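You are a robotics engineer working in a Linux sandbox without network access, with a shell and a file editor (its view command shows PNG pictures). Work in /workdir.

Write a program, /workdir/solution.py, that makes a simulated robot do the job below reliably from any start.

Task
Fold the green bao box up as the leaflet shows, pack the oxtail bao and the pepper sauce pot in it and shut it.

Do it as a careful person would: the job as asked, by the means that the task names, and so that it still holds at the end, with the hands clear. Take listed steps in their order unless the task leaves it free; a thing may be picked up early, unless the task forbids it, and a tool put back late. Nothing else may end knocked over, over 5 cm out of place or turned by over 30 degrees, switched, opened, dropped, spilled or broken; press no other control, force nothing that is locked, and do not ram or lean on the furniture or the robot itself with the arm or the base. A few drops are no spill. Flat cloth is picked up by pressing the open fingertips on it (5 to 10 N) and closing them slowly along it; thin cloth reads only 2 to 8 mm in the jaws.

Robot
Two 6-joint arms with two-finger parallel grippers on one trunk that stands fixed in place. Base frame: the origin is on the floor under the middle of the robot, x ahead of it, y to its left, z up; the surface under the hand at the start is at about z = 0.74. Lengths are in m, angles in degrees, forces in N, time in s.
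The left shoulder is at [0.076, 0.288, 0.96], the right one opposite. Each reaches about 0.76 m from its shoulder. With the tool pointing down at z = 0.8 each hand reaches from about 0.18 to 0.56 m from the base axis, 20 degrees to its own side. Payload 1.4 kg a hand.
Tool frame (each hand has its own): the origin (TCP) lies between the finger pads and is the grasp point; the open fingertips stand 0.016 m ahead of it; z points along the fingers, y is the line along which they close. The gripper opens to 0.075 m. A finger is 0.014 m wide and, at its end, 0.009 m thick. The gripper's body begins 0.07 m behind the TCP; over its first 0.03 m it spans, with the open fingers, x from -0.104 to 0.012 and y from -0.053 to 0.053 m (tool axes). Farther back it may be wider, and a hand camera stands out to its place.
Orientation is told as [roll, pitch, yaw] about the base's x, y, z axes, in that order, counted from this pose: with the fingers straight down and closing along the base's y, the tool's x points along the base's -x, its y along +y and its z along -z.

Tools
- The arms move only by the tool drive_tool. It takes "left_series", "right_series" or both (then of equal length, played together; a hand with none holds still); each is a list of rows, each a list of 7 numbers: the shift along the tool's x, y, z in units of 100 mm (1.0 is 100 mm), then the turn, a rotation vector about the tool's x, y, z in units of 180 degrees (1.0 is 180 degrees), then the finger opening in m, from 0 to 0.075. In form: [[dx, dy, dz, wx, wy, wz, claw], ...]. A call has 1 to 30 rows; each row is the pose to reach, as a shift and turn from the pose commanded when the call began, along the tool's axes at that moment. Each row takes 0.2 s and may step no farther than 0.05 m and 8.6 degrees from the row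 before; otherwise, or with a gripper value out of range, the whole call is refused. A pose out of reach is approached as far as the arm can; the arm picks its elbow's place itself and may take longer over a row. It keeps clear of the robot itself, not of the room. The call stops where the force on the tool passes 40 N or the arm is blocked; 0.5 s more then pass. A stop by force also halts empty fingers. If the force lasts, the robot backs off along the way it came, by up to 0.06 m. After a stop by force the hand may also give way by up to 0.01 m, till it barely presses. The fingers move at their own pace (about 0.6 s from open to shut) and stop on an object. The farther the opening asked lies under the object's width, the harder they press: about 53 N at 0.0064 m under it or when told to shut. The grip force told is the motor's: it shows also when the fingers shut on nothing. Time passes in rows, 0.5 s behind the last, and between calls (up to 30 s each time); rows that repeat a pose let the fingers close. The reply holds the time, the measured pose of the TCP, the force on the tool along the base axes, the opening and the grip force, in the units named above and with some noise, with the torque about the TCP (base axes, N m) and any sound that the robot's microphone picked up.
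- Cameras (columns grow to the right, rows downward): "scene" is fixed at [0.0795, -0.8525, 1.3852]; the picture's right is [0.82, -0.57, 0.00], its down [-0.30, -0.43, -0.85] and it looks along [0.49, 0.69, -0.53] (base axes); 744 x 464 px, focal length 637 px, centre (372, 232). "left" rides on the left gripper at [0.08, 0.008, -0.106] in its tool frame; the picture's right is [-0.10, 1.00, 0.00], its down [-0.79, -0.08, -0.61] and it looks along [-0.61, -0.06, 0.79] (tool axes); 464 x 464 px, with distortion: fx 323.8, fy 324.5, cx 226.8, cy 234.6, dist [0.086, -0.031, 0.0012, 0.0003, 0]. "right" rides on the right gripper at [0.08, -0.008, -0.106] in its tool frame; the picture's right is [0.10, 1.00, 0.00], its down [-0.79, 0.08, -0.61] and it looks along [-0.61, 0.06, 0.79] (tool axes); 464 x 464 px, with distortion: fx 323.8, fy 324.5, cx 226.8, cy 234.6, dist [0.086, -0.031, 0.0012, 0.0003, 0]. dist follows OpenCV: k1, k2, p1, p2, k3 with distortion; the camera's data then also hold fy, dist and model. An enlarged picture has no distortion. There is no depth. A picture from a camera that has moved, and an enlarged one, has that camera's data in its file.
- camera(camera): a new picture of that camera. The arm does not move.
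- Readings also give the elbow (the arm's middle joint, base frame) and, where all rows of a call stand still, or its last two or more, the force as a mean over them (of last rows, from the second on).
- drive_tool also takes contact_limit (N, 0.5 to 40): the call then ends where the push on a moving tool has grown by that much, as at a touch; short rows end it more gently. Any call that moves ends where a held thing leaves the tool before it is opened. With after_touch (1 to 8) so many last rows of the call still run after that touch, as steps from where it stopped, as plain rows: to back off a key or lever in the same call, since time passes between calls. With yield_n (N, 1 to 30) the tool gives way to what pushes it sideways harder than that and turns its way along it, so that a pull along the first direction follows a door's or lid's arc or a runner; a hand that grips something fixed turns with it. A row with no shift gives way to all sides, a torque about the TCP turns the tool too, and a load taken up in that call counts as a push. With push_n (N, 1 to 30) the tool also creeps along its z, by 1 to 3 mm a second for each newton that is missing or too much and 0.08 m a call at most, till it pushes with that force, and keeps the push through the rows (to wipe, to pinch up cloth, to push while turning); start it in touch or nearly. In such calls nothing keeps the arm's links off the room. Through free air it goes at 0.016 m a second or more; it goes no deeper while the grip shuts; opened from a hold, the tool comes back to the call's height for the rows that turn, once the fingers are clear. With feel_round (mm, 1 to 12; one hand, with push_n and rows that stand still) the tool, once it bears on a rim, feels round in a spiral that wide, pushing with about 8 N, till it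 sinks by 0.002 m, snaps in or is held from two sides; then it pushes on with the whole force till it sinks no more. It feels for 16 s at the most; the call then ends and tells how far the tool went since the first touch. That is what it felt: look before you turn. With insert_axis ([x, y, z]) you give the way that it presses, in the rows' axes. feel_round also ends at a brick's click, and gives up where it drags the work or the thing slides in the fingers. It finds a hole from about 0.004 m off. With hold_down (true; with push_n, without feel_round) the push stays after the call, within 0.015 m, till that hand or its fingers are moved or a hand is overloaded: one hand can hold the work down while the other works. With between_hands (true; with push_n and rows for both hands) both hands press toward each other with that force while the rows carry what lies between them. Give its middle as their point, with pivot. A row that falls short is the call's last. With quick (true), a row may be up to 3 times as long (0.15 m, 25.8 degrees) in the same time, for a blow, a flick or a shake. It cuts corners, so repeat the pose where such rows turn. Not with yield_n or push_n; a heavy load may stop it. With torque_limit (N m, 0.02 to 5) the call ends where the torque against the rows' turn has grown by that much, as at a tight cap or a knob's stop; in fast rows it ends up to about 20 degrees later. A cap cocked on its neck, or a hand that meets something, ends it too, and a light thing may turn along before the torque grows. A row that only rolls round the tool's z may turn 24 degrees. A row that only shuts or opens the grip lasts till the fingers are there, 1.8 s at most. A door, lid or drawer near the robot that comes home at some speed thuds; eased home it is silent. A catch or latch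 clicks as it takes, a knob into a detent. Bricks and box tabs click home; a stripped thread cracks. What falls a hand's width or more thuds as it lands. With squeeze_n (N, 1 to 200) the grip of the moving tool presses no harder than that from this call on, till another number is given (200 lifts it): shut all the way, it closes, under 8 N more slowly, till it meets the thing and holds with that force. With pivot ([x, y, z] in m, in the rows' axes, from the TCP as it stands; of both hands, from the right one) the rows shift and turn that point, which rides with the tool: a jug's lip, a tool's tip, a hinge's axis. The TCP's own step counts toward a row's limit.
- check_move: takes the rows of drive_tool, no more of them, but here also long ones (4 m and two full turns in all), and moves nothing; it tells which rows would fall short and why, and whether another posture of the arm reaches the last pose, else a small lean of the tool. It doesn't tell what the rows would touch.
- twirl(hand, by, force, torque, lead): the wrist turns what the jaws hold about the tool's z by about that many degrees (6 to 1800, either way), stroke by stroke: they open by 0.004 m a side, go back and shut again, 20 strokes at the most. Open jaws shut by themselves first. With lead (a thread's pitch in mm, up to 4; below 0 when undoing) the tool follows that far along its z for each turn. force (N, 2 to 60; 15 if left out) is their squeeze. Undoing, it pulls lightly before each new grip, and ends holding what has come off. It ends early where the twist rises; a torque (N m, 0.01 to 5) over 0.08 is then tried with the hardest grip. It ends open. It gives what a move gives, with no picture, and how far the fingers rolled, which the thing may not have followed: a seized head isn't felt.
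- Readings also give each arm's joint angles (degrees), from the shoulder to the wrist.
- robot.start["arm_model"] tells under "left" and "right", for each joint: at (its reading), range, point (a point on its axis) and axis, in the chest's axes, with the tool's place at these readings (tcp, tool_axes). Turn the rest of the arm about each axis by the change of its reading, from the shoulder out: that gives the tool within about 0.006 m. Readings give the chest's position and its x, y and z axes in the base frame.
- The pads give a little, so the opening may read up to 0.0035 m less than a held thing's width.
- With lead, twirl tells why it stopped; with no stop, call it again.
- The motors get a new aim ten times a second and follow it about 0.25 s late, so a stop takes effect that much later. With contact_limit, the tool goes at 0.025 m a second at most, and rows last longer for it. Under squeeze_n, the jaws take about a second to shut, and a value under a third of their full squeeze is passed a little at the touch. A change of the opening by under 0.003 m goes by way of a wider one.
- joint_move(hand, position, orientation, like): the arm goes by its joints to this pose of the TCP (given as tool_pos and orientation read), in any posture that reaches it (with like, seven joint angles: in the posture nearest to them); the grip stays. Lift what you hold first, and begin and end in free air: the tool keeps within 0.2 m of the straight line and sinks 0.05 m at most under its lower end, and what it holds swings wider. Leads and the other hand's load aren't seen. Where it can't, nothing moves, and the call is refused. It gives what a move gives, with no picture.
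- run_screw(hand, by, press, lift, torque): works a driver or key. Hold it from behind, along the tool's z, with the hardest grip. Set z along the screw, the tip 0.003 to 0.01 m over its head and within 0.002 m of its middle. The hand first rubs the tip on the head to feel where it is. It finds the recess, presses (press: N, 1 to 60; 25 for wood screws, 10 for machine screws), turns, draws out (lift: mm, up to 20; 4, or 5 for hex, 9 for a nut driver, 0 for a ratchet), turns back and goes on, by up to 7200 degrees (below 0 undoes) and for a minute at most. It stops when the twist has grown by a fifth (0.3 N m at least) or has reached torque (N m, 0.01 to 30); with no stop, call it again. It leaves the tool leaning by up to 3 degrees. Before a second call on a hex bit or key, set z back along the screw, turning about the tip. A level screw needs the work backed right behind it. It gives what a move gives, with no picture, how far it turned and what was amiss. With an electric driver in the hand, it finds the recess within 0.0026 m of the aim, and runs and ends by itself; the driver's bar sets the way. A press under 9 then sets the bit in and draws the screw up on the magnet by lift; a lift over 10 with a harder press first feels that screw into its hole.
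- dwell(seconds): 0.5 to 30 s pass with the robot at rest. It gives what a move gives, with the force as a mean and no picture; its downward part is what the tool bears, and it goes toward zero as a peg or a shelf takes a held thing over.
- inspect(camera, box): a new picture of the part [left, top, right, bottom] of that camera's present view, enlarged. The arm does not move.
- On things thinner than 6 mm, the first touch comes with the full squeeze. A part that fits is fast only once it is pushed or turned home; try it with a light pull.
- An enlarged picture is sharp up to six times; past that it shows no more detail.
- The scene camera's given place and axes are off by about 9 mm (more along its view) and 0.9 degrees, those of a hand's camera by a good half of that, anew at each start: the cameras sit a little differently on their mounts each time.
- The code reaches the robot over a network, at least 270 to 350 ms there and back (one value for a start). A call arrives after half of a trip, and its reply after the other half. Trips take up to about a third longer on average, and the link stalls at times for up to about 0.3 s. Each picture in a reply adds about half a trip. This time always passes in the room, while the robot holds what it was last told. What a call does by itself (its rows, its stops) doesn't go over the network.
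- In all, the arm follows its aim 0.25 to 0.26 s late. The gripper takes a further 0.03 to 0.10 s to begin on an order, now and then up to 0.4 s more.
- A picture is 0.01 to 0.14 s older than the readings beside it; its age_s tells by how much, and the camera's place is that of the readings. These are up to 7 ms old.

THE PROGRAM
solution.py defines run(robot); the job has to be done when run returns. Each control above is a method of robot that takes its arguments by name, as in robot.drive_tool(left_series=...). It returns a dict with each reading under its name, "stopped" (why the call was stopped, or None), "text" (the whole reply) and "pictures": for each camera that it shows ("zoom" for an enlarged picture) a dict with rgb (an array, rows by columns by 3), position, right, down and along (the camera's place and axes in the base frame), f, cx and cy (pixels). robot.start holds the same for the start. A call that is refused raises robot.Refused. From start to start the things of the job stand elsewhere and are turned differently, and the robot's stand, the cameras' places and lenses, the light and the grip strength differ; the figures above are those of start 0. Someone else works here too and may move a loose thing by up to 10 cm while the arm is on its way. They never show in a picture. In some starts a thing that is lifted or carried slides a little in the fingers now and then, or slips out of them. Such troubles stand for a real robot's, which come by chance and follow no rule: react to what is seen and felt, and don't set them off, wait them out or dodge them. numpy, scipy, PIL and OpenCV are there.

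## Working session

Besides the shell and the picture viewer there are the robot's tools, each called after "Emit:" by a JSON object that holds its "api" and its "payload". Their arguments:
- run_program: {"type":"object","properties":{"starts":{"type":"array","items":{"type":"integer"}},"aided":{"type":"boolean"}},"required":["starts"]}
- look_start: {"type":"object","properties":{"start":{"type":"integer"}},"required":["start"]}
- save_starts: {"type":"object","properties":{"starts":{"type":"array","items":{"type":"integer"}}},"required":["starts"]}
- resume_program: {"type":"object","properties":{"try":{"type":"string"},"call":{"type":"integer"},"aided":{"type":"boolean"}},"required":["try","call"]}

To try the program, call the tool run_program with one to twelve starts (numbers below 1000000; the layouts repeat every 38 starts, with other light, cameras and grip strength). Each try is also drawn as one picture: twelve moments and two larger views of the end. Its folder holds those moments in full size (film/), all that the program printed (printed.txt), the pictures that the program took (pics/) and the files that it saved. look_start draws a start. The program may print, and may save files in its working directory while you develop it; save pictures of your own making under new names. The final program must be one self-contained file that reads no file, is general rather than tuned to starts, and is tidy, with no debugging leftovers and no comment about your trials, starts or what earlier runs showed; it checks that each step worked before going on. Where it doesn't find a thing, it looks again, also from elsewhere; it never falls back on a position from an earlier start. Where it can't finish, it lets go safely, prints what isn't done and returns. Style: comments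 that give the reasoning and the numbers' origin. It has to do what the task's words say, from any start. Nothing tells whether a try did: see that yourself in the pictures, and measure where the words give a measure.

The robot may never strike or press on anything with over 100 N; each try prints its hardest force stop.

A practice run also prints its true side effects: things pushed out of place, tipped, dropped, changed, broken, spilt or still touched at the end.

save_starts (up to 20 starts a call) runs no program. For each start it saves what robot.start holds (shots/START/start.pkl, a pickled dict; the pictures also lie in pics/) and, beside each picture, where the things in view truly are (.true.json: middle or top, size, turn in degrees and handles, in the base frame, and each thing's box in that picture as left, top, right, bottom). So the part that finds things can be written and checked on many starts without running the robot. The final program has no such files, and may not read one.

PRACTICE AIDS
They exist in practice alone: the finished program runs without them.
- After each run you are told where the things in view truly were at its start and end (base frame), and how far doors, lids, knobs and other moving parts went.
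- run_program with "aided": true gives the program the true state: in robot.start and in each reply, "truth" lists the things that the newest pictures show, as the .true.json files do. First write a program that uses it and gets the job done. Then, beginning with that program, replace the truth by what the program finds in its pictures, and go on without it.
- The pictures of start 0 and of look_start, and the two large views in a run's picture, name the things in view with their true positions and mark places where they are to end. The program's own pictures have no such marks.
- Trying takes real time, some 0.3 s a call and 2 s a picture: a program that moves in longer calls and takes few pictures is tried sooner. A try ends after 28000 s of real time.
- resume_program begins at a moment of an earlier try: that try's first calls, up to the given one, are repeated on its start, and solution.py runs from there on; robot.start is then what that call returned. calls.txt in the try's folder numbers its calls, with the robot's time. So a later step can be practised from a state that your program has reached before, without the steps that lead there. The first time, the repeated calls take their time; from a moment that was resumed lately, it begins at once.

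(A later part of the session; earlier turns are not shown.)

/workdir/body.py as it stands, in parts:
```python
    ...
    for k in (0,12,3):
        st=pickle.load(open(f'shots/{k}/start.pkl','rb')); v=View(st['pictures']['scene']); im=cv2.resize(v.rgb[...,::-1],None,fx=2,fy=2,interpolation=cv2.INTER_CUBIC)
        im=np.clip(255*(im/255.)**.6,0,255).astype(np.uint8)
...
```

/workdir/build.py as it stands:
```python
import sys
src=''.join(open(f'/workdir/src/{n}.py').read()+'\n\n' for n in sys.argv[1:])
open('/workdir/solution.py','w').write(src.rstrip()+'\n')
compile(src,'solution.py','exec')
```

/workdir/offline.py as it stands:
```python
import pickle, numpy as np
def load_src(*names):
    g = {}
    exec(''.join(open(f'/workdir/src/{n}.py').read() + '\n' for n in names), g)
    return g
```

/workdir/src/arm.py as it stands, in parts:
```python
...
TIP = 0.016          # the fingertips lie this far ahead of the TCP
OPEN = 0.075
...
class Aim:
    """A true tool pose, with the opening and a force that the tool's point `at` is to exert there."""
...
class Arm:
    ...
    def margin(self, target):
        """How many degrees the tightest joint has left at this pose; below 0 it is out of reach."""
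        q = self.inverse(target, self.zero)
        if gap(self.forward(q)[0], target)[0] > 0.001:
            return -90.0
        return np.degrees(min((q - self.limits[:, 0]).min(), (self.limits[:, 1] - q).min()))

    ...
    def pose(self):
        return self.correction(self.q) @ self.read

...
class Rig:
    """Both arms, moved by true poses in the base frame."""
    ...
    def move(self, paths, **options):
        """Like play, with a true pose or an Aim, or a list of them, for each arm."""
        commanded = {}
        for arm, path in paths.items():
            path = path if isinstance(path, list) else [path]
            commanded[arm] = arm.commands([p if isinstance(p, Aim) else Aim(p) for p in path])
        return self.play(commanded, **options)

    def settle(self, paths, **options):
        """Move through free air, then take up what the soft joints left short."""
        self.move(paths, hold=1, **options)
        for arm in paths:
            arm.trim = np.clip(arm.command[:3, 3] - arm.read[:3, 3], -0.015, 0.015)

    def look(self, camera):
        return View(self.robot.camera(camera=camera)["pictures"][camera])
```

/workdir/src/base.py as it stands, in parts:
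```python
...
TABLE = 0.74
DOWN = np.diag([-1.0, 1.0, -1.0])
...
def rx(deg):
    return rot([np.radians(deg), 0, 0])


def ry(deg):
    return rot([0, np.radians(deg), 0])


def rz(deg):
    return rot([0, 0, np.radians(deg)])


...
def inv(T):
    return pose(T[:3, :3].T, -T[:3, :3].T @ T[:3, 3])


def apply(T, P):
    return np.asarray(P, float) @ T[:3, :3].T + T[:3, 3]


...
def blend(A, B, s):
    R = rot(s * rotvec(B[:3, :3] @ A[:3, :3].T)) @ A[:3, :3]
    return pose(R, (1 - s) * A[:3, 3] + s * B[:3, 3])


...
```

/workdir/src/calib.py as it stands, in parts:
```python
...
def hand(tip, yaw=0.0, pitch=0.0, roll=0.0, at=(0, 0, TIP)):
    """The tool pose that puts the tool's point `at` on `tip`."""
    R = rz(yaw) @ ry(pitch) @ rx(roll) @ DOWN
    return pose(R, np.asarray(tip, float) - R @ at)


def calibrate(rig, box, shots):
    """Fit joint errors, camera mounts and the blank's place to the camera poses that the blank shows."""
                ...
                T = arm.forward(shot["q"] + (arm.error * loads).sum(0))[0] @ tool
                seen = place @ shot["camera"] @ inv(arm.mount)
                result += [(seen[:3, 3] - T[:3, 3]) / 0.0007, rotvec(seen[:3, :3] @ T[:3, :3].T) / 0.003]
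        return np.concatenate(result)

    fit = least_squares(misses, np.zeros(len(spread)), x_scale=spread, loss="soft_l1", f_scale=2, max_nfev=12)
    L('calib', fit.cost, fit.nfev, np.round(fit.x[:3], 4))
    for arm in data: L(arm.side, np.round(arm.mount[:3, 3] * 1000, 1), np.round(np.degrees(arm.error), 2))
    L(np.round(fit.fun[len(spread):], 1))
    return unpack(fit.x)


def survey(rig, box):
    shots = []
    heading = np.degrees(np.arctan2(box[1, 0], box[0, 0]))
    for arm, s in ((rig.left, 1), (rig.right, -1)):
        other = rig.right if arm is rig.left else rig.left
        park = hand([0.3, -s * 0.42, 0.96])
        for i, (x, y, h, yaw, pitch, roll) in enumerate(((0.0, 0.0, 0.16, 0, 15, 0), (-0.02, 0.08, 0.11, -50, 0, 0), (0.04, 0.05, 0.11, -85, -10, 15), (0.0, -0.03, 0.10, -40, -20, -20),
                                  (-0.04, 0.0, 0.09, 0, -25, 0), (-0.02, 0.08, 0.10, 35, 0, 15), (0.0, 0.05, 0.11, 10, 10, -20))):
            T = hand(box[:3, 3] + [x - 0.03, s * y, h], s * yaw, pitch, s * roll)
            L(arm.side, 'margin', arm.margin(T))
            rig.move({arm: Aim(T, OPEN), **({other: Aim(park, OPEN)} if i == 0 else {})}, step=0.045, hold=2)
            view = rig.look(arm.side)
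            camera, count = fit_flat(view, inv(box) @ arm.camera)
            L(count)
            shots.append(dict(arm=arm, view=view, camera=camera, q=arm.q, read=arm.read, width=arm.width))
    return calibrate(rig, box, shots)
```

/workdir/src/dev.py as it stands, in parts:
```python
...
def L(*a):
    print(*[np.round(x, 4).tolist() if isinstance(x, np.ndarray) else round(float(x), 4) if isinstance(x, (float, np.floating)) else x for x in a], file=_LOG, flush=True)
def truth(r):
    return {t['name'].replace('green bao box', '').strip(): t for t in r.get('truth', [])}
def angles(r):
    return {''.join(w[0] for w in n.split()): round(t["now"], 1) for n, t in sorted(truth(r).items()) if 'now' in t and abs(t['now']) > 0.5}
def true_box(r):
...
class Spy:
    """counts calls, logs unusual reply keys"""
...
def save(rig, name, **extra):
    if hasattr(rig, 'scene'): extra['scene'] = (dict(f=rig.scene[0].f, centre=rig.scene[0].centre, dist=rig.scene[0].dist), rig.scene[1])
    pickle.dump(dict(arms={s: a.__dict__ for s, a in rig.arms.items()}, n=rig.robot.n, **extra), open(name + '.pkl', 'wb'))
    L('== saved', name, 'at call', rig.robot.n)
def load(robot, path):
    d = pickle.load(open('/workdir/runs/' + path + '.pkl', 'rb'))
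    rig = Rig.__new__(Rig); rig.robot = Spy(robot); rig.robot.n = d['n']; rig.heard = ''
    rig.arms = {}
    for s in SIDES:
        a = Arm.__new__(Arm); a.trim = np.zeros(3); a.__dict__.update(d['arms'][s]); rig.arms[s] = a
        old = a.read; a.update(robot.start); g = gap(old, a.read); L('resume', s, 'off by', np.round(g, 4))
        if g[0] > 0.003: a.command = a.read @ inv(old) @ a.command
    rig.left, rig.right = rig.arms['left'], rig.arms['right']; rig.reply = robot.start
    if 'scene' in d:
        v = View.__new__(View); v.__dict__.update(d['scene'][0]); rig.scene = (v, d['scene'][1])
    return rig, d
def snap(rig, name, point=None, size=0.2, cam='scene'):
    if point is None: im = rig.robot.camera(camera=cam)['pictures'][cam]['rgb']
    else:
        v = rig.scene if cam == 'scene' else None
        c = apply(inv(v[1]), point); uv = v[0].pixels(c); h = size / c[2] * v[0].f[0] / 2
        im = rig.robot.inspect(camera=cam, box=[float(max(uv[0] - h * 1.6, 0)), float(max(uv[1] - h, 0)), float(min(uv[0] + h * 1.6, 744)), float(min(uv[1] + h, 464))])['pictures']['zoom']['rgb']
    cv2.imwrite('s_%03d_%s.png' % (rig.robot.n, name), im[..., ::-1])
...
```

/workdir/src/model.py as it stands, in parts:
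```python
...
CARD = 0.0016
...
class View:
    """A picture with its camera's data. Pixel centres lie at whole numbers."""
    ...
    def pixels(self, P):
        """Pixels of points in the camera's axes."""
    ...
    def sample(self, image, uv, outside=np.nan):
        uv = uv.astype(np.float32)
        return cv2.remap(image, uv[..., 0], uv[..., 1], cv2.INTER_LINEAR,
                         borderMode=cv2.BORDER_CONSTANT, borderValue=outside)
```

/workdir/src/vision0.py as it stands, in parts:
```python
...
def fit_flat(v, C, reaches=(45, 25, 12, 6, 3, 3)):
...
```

```bash
cd /workdir
cat > tables.py <<'EOF'
from body import *
W=[]
for k in range(20):
    st=pickle.load(open(f'shots/{k}/start.pkl','rb')); v=View(st['pictures']['scene'])
    x,y=np.meshgrid(np.linspace(0.85,0.0,255),np.linspace(0.65,-0.65,390),indexing='ij')
    im=v.sample(v.rgb,v.pixels(apply(inv(v.told),np.stack([x,y,0*x+TABLE],-1))),0)[...,::-1].copy()
    for xx in (0.2,): cv2.line(im,(0,int((0.85-xx)*300)),(390,int((0.85-xx)*300)),(0,0,255),1)
    for yy in (-.4,0,.4): cv2.circle(im,(int((0.65-yy)*300),int((0.85-.4)*300)),2,(0,0,255),-1)
    cv2.putText(im,str(k),(5,20),0,0.7,(0,255,255),2); W.append(im)
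cv2.imwrite('v/a.png',np.vstack([np.hstack(W[i:i+5]) for i in range(0,20,5)]))
EOF
python3 tables.py
```

```text
(no output)
```

View /workdir/v/a.png

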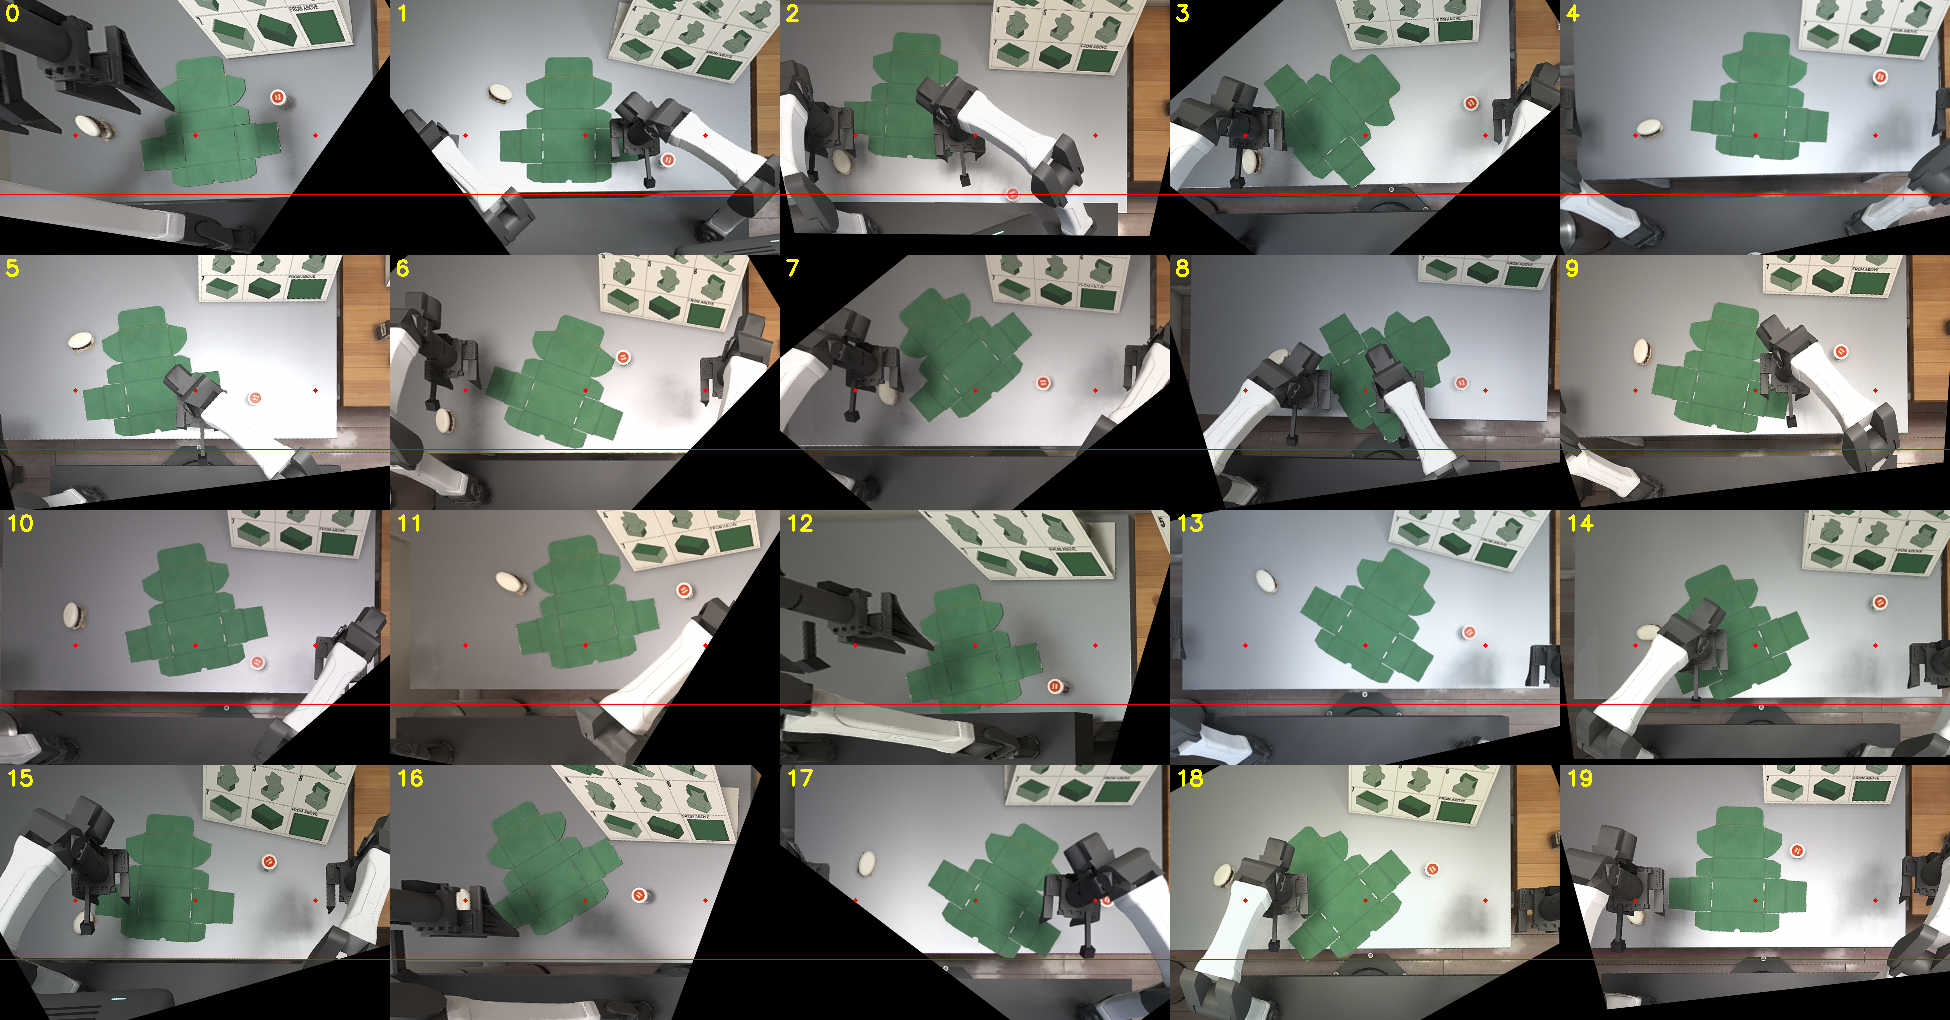

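```bash
cd /workdir
cat src/e_cal.py
```

```text
def run(robot):
    rig = Rig0(robot); rng = np.random.default_rng(1)
    th = truth(robot.start); c = np.array(th['']['centre'])
    data = []
    for side, sg in (('left', 1), ('right', -1)):
        other = 'right' if side == 'left' else 'left'
        rig.go(**{other: pose(DOWN, [0.3, -sg * 0.45, 0.98])}, step=0.045)
        ch = Chain(robot.start, side); q = ch.zero; n = 0
        while n < 28:
            R = rz(rng.uniform(-90, 60) * sg) @ ry(rng.uniform(-35, 25)) @ rx(rng.uniform(-25, 25)) @ DOWN
            h = rng.uniform(0.1, 0.2)
            look = R @ np.array([-0.45, 0, 0.89]); 
            aim = c + [rng.uniform(-0.05, 0.12), rng.uniform(-0.06, 0.12) * sg, 0]
            cam = aim + look / look[2] * (h + 0.1)
            T = pose(R, cam - R @ [0.08, 0, -0.106])
            q1 = ch.inverse(T, ch.zero)
            if gap(ch.forward(q1)[0], T)[0] > 1e-3 or (q1 < ch.limits[:, 0] + 0.1).any() or (q1 > ch.limits[:, 1] - 0.1).any() or T[2, 3] < 0.83: continue
            n += 1
            r = rig.go(**{side: T}, step=0.045, hold=2)
            p = robot.camera(camera=side)['pictures'][side]
            data.append(dict(side=side, r={k: v for k, v in r.items() if k not in ('text',)}, pic=p, cmd=T))
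            L(side, gap(read_pose(r, side), T), r[side + '_force'], r[side + '_joint angles'])
    pickle.dump(dict(data=data, start=robot.start), open('cal.pkl', 'wb'))
```

```bash
cd /workdir; python3 - <<'EOF'
s=open('/workdir/src/calib.py').read()
a=s.index("def survey")
s=s[:a]+'''def survey(rig, box):
    shots = []
    for arm, s in ((rig.left, 1), (rig.right, -1)):
        other = rig.right if arm is rig.left else rig.left
        rig.move({other: Aim(hand([0.27, -s * 0.4, 0.92]), OPEN)}, step=0.045)
        for x, y, h, yaw, pitch, roll in (
                (0.0, 0.10, 0.12, 0, 0, -15), (0.0, 0.06, 0.11, -50, 0, 0), (0.02, 0.07, 0.09, -90, -15, 10),
                (0.06, 0.05, 0.10, -90, -20, -25), (0.0, 0.0, 0.10, -40, -15, -25), (0.0, 0.02, 0.10, 0, -25, 0),
                (0.04, 0.02, 0.12, 0, -5, -40), (0.0, 0.10, 0.10, 45, 0, 0), (0.06, 0.10, 0.08, 0, 10, -20)):
            T = hand(box[:3, 3] + [x - 0.03, s * y, h], s * yaw, pitch, s * roll)
            if arm.margin(T) < 4:
                L('skip', arm.side, x, y, yaw, pitch, roll)
                continue
            rig.move({arm: Aim(T, OPEN)}, step=0.045, hold=2)
            view = rig.look(arm.side)
            camera, count = fit_flat(view, inv(box) @ arm.camera)
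            L(arm.side, count)
            shots.append(dict(arm=arm, view=view, camera=camera, q=arm.q, read=arm.read, width=arm.width))
    return calibrate(rig, box, shots)
'''
s=s.replace("    L(np.round(fit.fun[len(spread):], 1))\n","    L('rms', np.sqrt(np.mean(fit.fun[len(spread):] ** 2)), 'max', np.abs(fit.fun[len(spread):]).max())\n")
open('/workdir/src/calib.py','w').write(s)
s=open('/workdir/src/dev.py').read()
s+='''
_REF = {'': ('centre', (0, 0)), 'front wall': ('pivot', (-56, 0)), 'back wall': ('pivot', (56, 0)), 'left outer wall': ('pivot', (0, 90.7)), 'right outer wall': ('pivot', (0, -90.7))}
def true_box(r):
    t = truth(r); A = np.array([p for n, (k, p) in _REF.items() if n in t]) / 1000; B = np.array([t[n][k][:2] for n, (k, p) in _REF.items() if n in t])
    if len(A) < 3: return pose(rz(t['']['yaw'] + 90), t['']['centre'][:2] + [TABLE + CARD / 2])
    a, b = A - A.mean(0), B - B.mean(0); R = rz(np.degrees(np.arctan2((a[:, 0] * b[:, 1] - a[:, 1] * b[:, 0]).sum(), (a * b).sum())))
    return pose(R, np.r_[B.mean(0) - R[:2, :2] @ A.mean(0), TABLE + CARD / 2])
def st(rig, tag, *arms):
    r = rig.robot.last; b = true_box(r); box = rig.gauge @ b; out = []
    for a in arms: out += [a.side[0], np.round(apply(inv(box) @ a.pose, [0, 0, TIP]) * 1000).astype(int), 'F', np.round(box[:3, :3].T @ a.force).astype(int), 'w', round(a.width * 1000, 1), rig.reply[a.side + '_finger_force']]
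    L('#%d' % rig.robot.n, tag, *out, angles(r), 'box', np.round(b[:2, 3] * 1000).astype(int), round(np.degrees(np.arctan2(b[1, 0], b[0, 0])), 1), *(['TILT', truth(r)['']['tilt']] if truth(r)['']['tilt'] else []))
def tbox(rig): return rig.gauge @ true_box(rig.robot.last)
def zoom(rig, name, dz=0.05, size=0.3): snap(rig, name, true_box(rig.robot.last)[:3, 3] + [0.02, 0, dz], size)
'''
s=s.replace("    if hasattr(rig, 'scene'):","    extra['gauge'] = getattr(rig, 'gauge', np.eye(4))\n    if hasattr(rig, 'scene'):")
s=s.replace("    if 'scene' in d:","    rig.gauge = d.get('gauge', np.eye(4))\n    if 'scene' in d:")
s=s.replace("def angles(r):\n    return {''.join(w[0] for w in n.split()): round(t[\"now\"], 1) for n, t in sorted(truth(r).items()) if 'now' in t and abs(t['now']) > 0.5}",
"def angles(r):\n    return ' '.join('%s=%.0f' % (''.join(w[0] for w in n.split()), t['now']) for n, t in sorted(truth(r).items()) if 'now' in t and abs(t['now']) > 0.9)")
open('/workdir/src/dev.py','w').write(s)
EOF
cat > src/f1.py <<'EOF'
def run(robot):
    rig = Rig(Spy(robot)); Lh, Rh = rig.left, rig.right; rig.gauge = np.eye(4)
    v = View(robot.start['pictures']['scene']); rig.scene = (v, v.told)
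    box = survey(rig, true_box(robot.start))
    rig.robot.camera(camera='scene'); rig.gauge = box @ inv(true_box(rig.robot.last))
    goal = pose(None, (0.34, 0, box[2, 3]))
    f = lambda B, z, N=0: Aim(B @ hand([0, -0.03, z], 0, 0, 0), OPEN, (0, 0, -N))
    rig.move({Rh: f(box, 0.08)}); rig.settle({Rh: f(box, 0.012)}); rig.move({Rh: f(box, -0.003)}, step=0.005, hold=1); rig.move({Rh: f(box, 0.001, 8)}, hold=1); st(rig, 'down', Rh)
    rig.move({Rh: [f(blend(box, goal, s), 0.001, 8) for s in np.linspace(0, 1, 6)]}, step=0.01, hold=1); st(rig, 'dragged', Rh)
    rig.move({Rh: f(goal, 0.08)}); st(rig, 'up', Rh)
    box = survey(rig, tbox(rig))
    rig.robot.camera(camera='scene'); rig.gauge = box @ inv(true_box(rig.robot.last)); L(rig.gauge)
    rig.move({Lh: hand([0.3, 0.25, 0.9], 0, 0, -20), Rh: hand([0.3, -0.25, 0.9], 0, 0, 20)}, hold=2)
    rig.robot.camera(camera='scene'); st(rig, 'ready', Lh, Rh)
    save(rig, 'cal')
EOF
python3 build.py base model vision0 arm calib dev f1
```

```text
(no output)
```

Emit:
{"api": "run_program", "payload": {"starts": [0], "aided": true}}

```text
start 0: the program ran to its end; ended at 147 s after 82 calls; force stops 0; side effects: none; picture: runs/023_start0/film.png
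truly, at the start (base frame, m): green bao box middle [0.37, -0.074, 0.741], turned -84.0 degrees; oxtail bao middle [0.436, 0.278, 0.761], turned 51.0 degrees; green bao box inside top [0.374, -0.074, 0.742], turned -84.0 degrees; pepper sauce pot middle [0.504, -0.331, 0.756], turned -177.0 degrees; green bao box left wall top middle [0.354, 0.085, 0.741], turned to 0.0 degrees (shut 90.0, open 0.0); green bao box left outer wall middle [0.358, 0.049, 0.741], turned to -0.0 degrees (shut 90.0, open 0.0); green bao box left inner wall middle [0.351, 0.12, 0.741], turned to 0.0 degrees (shut 90.0, open 0.0); green bao box left front ear middle [0.272, 0.029, 0.741], turned to -0.0 degrees (shut 90.0, open 0.0); green bao box left back ear middle [0.446, 0.047, 0.741], turned to 0.0 degrees (shut 90.0, open 0.0); green bao box right wall top middle [0.387, -0.234, 0.741], turned to 0.0 degrees (shut 90.0, open 0.0); green bao box right inner wall middle [0.39, -0.269, 0.741], turned to 0.0 degrees (shut 90.0, open 0.0); green bao box right outer wall middle [0.383, -0.198, 0.741], turned to -0.0 degrees (shut 90.0, open 0.0); green bao box right front ear middle [0.294, -0.196, 0.741], turned to -0.0 degrees (shut 90.0, open 0.0); green bao box front wall middle [0.282, -0.083, 0.741], turned to 0.0 degrees (shut 90.0, open 0.0); green bao box right back ear middle [0.469, -0.178, 0.741], turned to 0.0 degrees (shut 90.0, open 0.0); green bao box back wall middle [0.46, -0.065, 0.741], turned to -0.0 degrees (shut 90.0, open 0.0)
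truly, at the end (base frame, m): green bao box middle [0.354, -0.027, 0.741], turned -87.0 degrees; oxtail bao middle [0.436, 0.278, 0.761], turned 51.0 degrees; green bao box inside top [0.358, -0.026, 0.742], turned -87.0 degrees; pepper sauce pot middle [0.504, -0.331, 0.756], turned -177.0 degrees; green bao box right inner wall middle [0.364, -0.222, 0.741], turned to 0.0 degrees (shut 90.0, open 0.0); green bao box right wall top middle [0.362, -0.187, 0.741], turned to -0.0 degrees (shut 90.0, open 0.0); green bao box right front ear middle [0.272, -0.144, 0.741], turned to 0.0 degrees (shut 90.0, open 0.0); green bao box left inner wall middle [0.345, 0.169, 0.741], turned to -0.0 degrees (shut 90.0, open 0.0); green bao box right outer wall middle [0.36, -0.151, 0.741], turned to 0.0 degrees (shut 90.0, open 0.0); green bao box left wall top middle [0.346, 0.134, 0.741], turned to -0.0 degrees (shut 90.0, open 0.0); green bao box left outer wall middle [0.348, 0.098, 0.741], turned to 0.0 degrees (shut 90.0, open 0.0); green bao box left front ear middle [0.261, 0.082, 0.741], turned to 0.0 degrees (shut 90.0, open 0.0); green bao box right back ear middle [0.448, -0.135, 0.741], turned to 0.2 degrees (shut 90.0, open 0.0); green bao box front wall middle [0.265, -0.031, 0.741], turned to 0.1 degrees (shut 90.0, open 0.0); green bao box left back ear middle [0.437, 0.091, 0.741], turned to 0.1 degrees (shut 90.0, open 0.0); green bao box right lid wing middle [0.538, -0.125, 0.741], turned to 0.1 degrees (shut 90.0, open 0.0)
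truly, parts that move: green bao box left wall top turns from 90 (shut) to 0 (open) degrees: 0 at the start, 0 to 0 on the way, -0 at the end; green bao box left outer wall turns from 90 (shut) to 0 (open) degrees: -0 at the start, -0 to -0 on the way, 0 at the end; green bao box left inner wall turns from 90 (shut) to 0 (open) degrees: 0 at the start, 0 to 0 on the way, -0 at the end; green bao box left front ear turns from 90 (shut) to 0 (open) degrees: -0 at the start, -0 to -0 on the way, 0 at the end; green bao box left back ear turns from 90 (shut) to 0 (open) degrees: 0 at the start, 0 to 0.1 on the way, 0.1 at the end; green bao box right wall top turns from 90 (shut) to 0 (open) degrees: 0 at the start, 0 to 0 on the way, -0 at the end; green bao box right inner wall turns from 90 (shut) to 0 (open) degrees: 0 at the start, 0 to 0 on the way, 0 at the end; green bao box right outer wall turns from 90 (shut) to 0 (open) degrees: -0 at the start, -0 to -0 on the way, 0 at the end
```

```bash
cd /workdir; R=$(ls -d runs/*|tail -1); cat $R/log.txt $R/printed.txt
```

```text
left 188
left 201
left 171
skip left 0.06 0.05 -90 -20 -25
left 131
left 177
left 184
left 110
left 112
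right 230
right 226
right 166
right 167
right 162
right 189
right 168
right 124
right 178
calib 56.033 12 [0.0011, -0.0034, -0.0036]
left [79.7, 8.7, -107.5] [[0.06, 0.15, -0.08, -0.51, -0.58, -0.02], [-0.0, 0.05, 0.13, 0.19, -0.01, 0.0], [-0.0, 0.03, -0.0, 0.03, -0.02, 0.0]]
right [77.8, -3.1, -98.4] [[0.81, -0.18, 0.15, -0.92, 2.98, -0.82], [-0.0, -0.05, 0.36, 0.13, 0.07, 0.0], [-0.0, -0.03, 0.0, 0.09, 0.07, 0.01]]
rms 0.9966 max 2.5974
#41 down r [1, -30, 0] F [-1, 1, 8] w 74.9 0.1  box [370, -74] 5.9
#42 dragged r [-5, -12, 2] F [0, -4, 7] w 74.7 0.1  box [355, -27] 2.9
#43 up r [-17, -3, 73] F [3, 1, -1] w 75.0 0.0  box [354, -27] 2.8
left 213
left 204
left 164
skip left 0.06 0.05 -90 -20 -25
left 131
left 177
left 187
left 102
left 122
right 230
right 203
right 154
right 160
right 165
right 189
right 167
right 126
right 171
calib 69.6222 12 [0.0, -0.0007, 0.0006]
left [79.6, 8.7, -107.6] [[0.08, 0.14, -0.08, -0.61, -0.67, -0.05], [-0.0, 0.04, 0.1, 0.15, 0.01, 0.0], [-0.0, 0.03, -0.0, 0.03, 0.01, 0.0]]
right [78.1, -3.0, -98.4] [[0.68, -0.15, 0.13, -0.86, 2.95, -0.84], [0.0, -0.02, 0.34, 0.12, 0.07, 0.0], [-0.0, -0.03, 0.0, 0.07, 0.07, 0.01]]
rms 1.159 max 3.1406
[[1.0, 0.003, 0.0, 0.0014], [-0.003, 1.0, 0.0, -0.003], [0.0, 0.0, 1.0, 0.0], [0.0, 0.0, 0.0, 1.0]]
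#82 ready l [-42, 285, 160] F [0, 0, 0] w 74.8 0.0 r [-65, -216, 155] F [2, 0, 0] w 75.0 0.1  box [354, -27] 2.8
== saved cal at call 82
```

```bash
cd /workdir
cat > src/fold.py <<'EOF'
THICK = 0.009        # a fingertip's thickness
HALF = 0.007         # and half its width


def pinch(rig, arm, crease, s, length, angle, lean=0.0, roll=20, shut=0.006, keep=False):
    """Raise a flap with one hand. `crease` is a frame on its crease; the flap lies toward s * y."""
    back = min(OPEN + THICK - length * np.cos(np.radians(angle)) - 0.006, 0.026)

    def aim(rho, width, z=CARD / 2, force=0.0, grip=None, share=0.0):
        at = np.array([HALF * bool(lean), -s * (width / 2 + THICK), TIP])
        R = rx(s * rho) @ ry(lean) @ DOWN
        return Aim(crease @ pose(R, [0, -s * back, z] - R @ at), grip, (0, 0, -force),
                   at + [0, s * share * (width + THICK), 0])

    touch = back - THICK + length * np.cos(np.radians(angle))
    L('margins', arm.margin(aim(0, OPEN).target), arm.margin(aim(roll, touch).target), arm.margin(aim(roll, 0).target))
    rig.settle({arm: [aim(-1, OPEN, 0.02 + length * np.sin(np.radians(angle)), grip=OPEN), aim(-1, OPEN, 0.008)]}, squeeze_n=200)
    rig.move({arm: aim(-1.5, OPEN, -0.004)}, step=0.005, hold=1)
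    rig.move({arm: aim(-1.5, OPEN, force=12, share=0.15)}, step=0.005, hold=1); st(rig, 'down', arm)
    rig.move({arm: aim(-1.5, touch, force=12, share=0.15, grip=touch - 0.006)}, hold=3, squeeze_n=8); st(rig, 'caught', arm)
    w = arm.width
    rig.move({arm: [aim(a, w - 0.006 * a / 20, force=12, grip=w - 0.004 - 0.008 * a / 20) for a in np.linspace(0, roll, 6)[1:]]}); st(rig, 'rolled', arm)
    w = arm.width
    rig.move({arm: [aim(roll, x, force=12, grip=x) for x in np.linspace(w, shut, 9)[1:]]}, hold=2); st(rig, 'shut', arm)
    rig.move({arm: [aim(roll, x, force=6, grip=x) for x in np.linspace(arm.width, OPEN, 5)[1:]]}, hold=1, squeeze_n=200)
    rig.move({arm: [aim(roll, OPEN, 0.006), aim(roll / 2, OPEN, 0.07)]}); st(rig, 'left', arm)
EOF
cat > src/f2.py <<'EOF'
def run(robot):
    rig, d = load(robot, '023_start0/cal'); Lh, Rh = rig.left, rig.right
    rig.robot.camera(camera='scene'); st(rig, 'begin')
    for k in range(3):
        a = truth(rig.robot.last)['right back ear']['now']
        if a > 45: break
        pinch(rig, Rh, tbox(rig) @ pose(None, (0.084, -0.0886, 0)), -1, 0.0512, a, lean=-12)
    zoom(rig, 'ear'); save(rig, 'ear')
EOF
python3 build.py base model vision0 arm calib dev fold f2
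```

```text
(no output)
```

Emit:
{"api": "resume_program", "payload": {"try": "023_start0", "call": 82, "aided": true}}

```text
start 0: the program ran to its end; ended at 196 s after 26 calls; force stops 0; side effects: none; picture: runs/024_start0/film.png
truly, at the start (base frame, m): green bao box middle [0.37, -0.074, 0.741], turned -84.0 degrees; oxtail bao middle [0.436, 0.278, 0.761], turned 51.0 degrees; green bao box inside top [0.374, -0.074, 0.742], turned -84.0 degrees; pepper sauce pot middle [0.504, -0.331, 0.756], turned -177.0 degrees; green bao box left wall top middle [0.354, 0.085, 0.741], turned to 0.0 degrees (shut 90.0, open 0.0); green bao box left outer wall middle [0.358, 0.049, 0.741], turned to -0.0 degrees (shut 90.0, open 0.0); green bao box left inner wall middle [0.351, 0.12, 0.741], turned to 0.0 degrees (shut 90.0, open 0.0); green bao box left front ear middle [0.272, 0.029, 0.741], turned to -0.0 degrees (shut 90.0, open 0.0); green bao box left back ear middle [0.446, 0.047, 0.741], turned to 0.0 degrees (shut 90.0, open 0.0); green bao box right wall top middle [0.387, -0.234, 0.741], turned to 0.0 degrees (shut 90.0, open 0.0); green bao box right inner wall middle [0.39, -0.269, 0.741], turned to 0.0 degrees (shut 90.0, open 0.0); green bao box right outer wall middle [0.383, -0.198, 0.741], turned to -0.0 degrees (shut 90.0, open 0.0); green bao box right front ear middle [0.294, -0.196, 0.741], turned to -0.0 degrees (shut 90.0, open 0.0); green bao box front wall middle [0.282, -0.083, 0.741], turned to 0.0 degrees (shut 90.0, open 0.0); green bao box right back ear middle [0.469, -0.178, 0.741], turned to 0.0 degrees (shut 90.0, open 0.0); green bao box back wall middle [0.46, -0.065, 0.741], turned to -0.0 degrees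 (shut 90.0, open 0.0)
truly, at the end (base frame, m): green bao box middle [0.345, 0.019, 0.741], turned -84.0 degrees; oxtail bao middle [0.436, 0.278, 0.761], turned 51.0 degrees; green bao box inside top [0.349, 0.019, 0.742], turned -84.0 degrees; pepper sauce pot middle [0.504, -0.331, 0.756], turned -177.0 degrees; green bao box right back ear middle [0.445, -0.084, 0.745], turned to 8.8 degrees (shut 90.0, open 0.0); green bao box right outer wall middle [0.358, -0.105, 0.741], turned to 0.0 degrees (shut 90.0, open 0.0); green bao box right wall top middle [0.362, -0.14, 0.741], turned to -0.0 degrees (shut 90.0, open 0.0); green bao box right lid wing middle [0.534, -0.069, 0.741], turned to 1.0 degrees (shut 90.0, open 0.0); green bao box right inner wall middle [0.366, -0.176, 0.741], turned to 0.0 degrees (shut 90.0, open 0.0); green bao box back wall middle [0.434, 0.029, 0.741], turned to -0.0 degrees (shut 90.0, open 0.0); green bao box lid middle [0.522, 0.038, 0.741], turned to 0.0 degrees (shut 90.0, open 0.0); green bao box left inner wall middle [0.324, 0.213, 0.741], turned to 0.1 degrees (shut 90.0, open 0.0); green bao box left wall top middle [0.328, 0.178, 0.741], turned to 0.0 degrees (shut 90.0, open 0.0); green bao box right front ear middle [0.27, -0.103, 0.741], turned to 0.1 degrees (shut 90.0, open 0.0); green bao box left outer wall middle [0.331, 0.143, 0.741], turned to -0.0 degrees (shut 90.0, open 0.0); green bao box left front ear middle [0.245, 0.122, 0.741], turned to 0.0 degrees (shut 90.0, open 0.0)
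truly, parts that move: green bao box left wall top turns from 90 (shut) to 0 (open) degrees: 0 at the start, 0 to 0 on the way, 0 at the end; green bao box left outer wall turns from 90 (shut) to 0 (open) degrees: -0 at the start, -0 to -0 on the way, -0 at the end; green bao box left inner wall turns from 90 (shut) to 0 (open) degrees: 0 at the start, 0 to 0.1 on the way, 0.1 at the end; green bao box left front ear turns from 90 (shut) to 0 (open) degrees: -0 at the start, -0 to -0 on the way, 0 at the end; green bao box left back ear turns from 90 (shut) to 0 (open) degrees: 0 at the start, 0 to 0.1 on the way, 0.1 at the end; green bao box right wall top turns from 90 (shut) to 0 (open) degrees: 0 at the start, 0 to 0 on the way, -0 at the end; green bao box right inner wall turns from 90 (shut) to 0 (open) degrees: 0 at the start, 0 to 0 on the way, 0 at the end; green bao box right outer wall turns from 90 (shut) to 0 (open) degrees: -0 at the start, -0 to 0.1 on the way, 0 at the end
```

```bash
cd /workdir; R=$(ls -d runs/*|tail -1); cat $R/log.txt $R/printed.txt
```

```text
resume left off by [0.0004, 0.2]
resume right off by [0.0006, 0.2439]
#83 begin  box [353, -24] 2.8
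margins 57.5807 39.3973 35.7609
#86 down r [91, -111, -1] F [0, 0, 12] w 74.9 0.0  box [355, -24] 2.8
#87 caught r [89, -107, -1] F [0, -1, 12] w 67.0 5.1  box [355, -27] 3.5
#88 rolled r [89, -104, 13] F [-3, -4, 11] w 60.5 5.9 rbe=30 box [355, -27] 3.5
#89 shut r [89, -101, 14] F [1, -4, 13] w 57.5 5.8 rbe=35 box [355, -27] 3.5
#91 left r [92, -120, 78] F [5, 2, 0] w 74.7 0.1 rbe=12 box [352, -14] 4.2
margins 56.5168 38.0606 34.3031
#94 down r [92, -110, -1] F [-1, 1, 13] w 74.6 0.1 rbe=12 box [352, -14] 4.2
#95 caught r [91, -105, -1] F [0, 0, 12] w 67.6 5.4 rbe=12 box [353, -17] 4.1
#96 rolled r [91, -102, 13] F [3, 0, 9] w 58.1 5.1 rbe=42 box [353, -17] 4.1
#97 shut r [90, -101, 13] F [-1, -6, 13] w 52.8 5.2 rbe=46 box [352, -16] 4.2
#99 left r [90, -121, 76] F [-2, -1, 2] w 75.0 0.0 rbe=18 box [350, -2] 5.1
margins 55.5253 36.2643 32.2825
#102 down r [91, -111, -1] F [0, 1, 12] w 75.0 0.0 rbe=18 box [350, -2] 5.1
#103 caught r [89, -105, -1] F [0, 0, 12] w 65.3 6.1 rbe=18 box [350, -6] 5.6
#104 rolled r [89, -105, 12] F [3, 1, 11] w 57.5 0.1 rbe=30 box [350, -4] 5.4
#105 shut r [89, -104, 12] F [1, -4, 14] w 52.2 5.2 rbe=33 box [350, -4] 5.4
#107 left r [91, -131, 77] F [6, 4, 0] w 74.6 0.0 rbe=9 rlw=1 box [345, 19] 6.3
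== saved ear at call 108
```

```bash
cd /workdir; ls; ls src; wc -l src/*
```

```text
body.py
build.py
errmodel.py
fitcal.py
geo1.py
layouts.py
offline.py
pics
reach.py
rect.py
runs
shots
solution.py
src
start0
tables.py
tile.py
tips.py
v
arm.py
base.py
calib.py
dev.py
e1.py
e2.py
e3.py
e4.py
e5.py
e6.py
e7.py
e_cal.py
e_tip.py
f1.py
f2.py
fold.py
model.py
vision0.py
  172 src/arm.py
   70 src/base.py
   78 src/calib.py
   76 src/dev.py
   19 src/e1.py
   23 src/e2.py
   16 src/e3.py
   18 src/e4.py
   26 src/e5.py
   28 src/e6.py
   32 src/e7.py
   23 src/e_cal.py
   19 src/e_tip.py
   15 src/f1.py
    8 src/f2.py
   26 src/fold.py
  124 src/model.py
   25 src/vision0.py
  798 total
```

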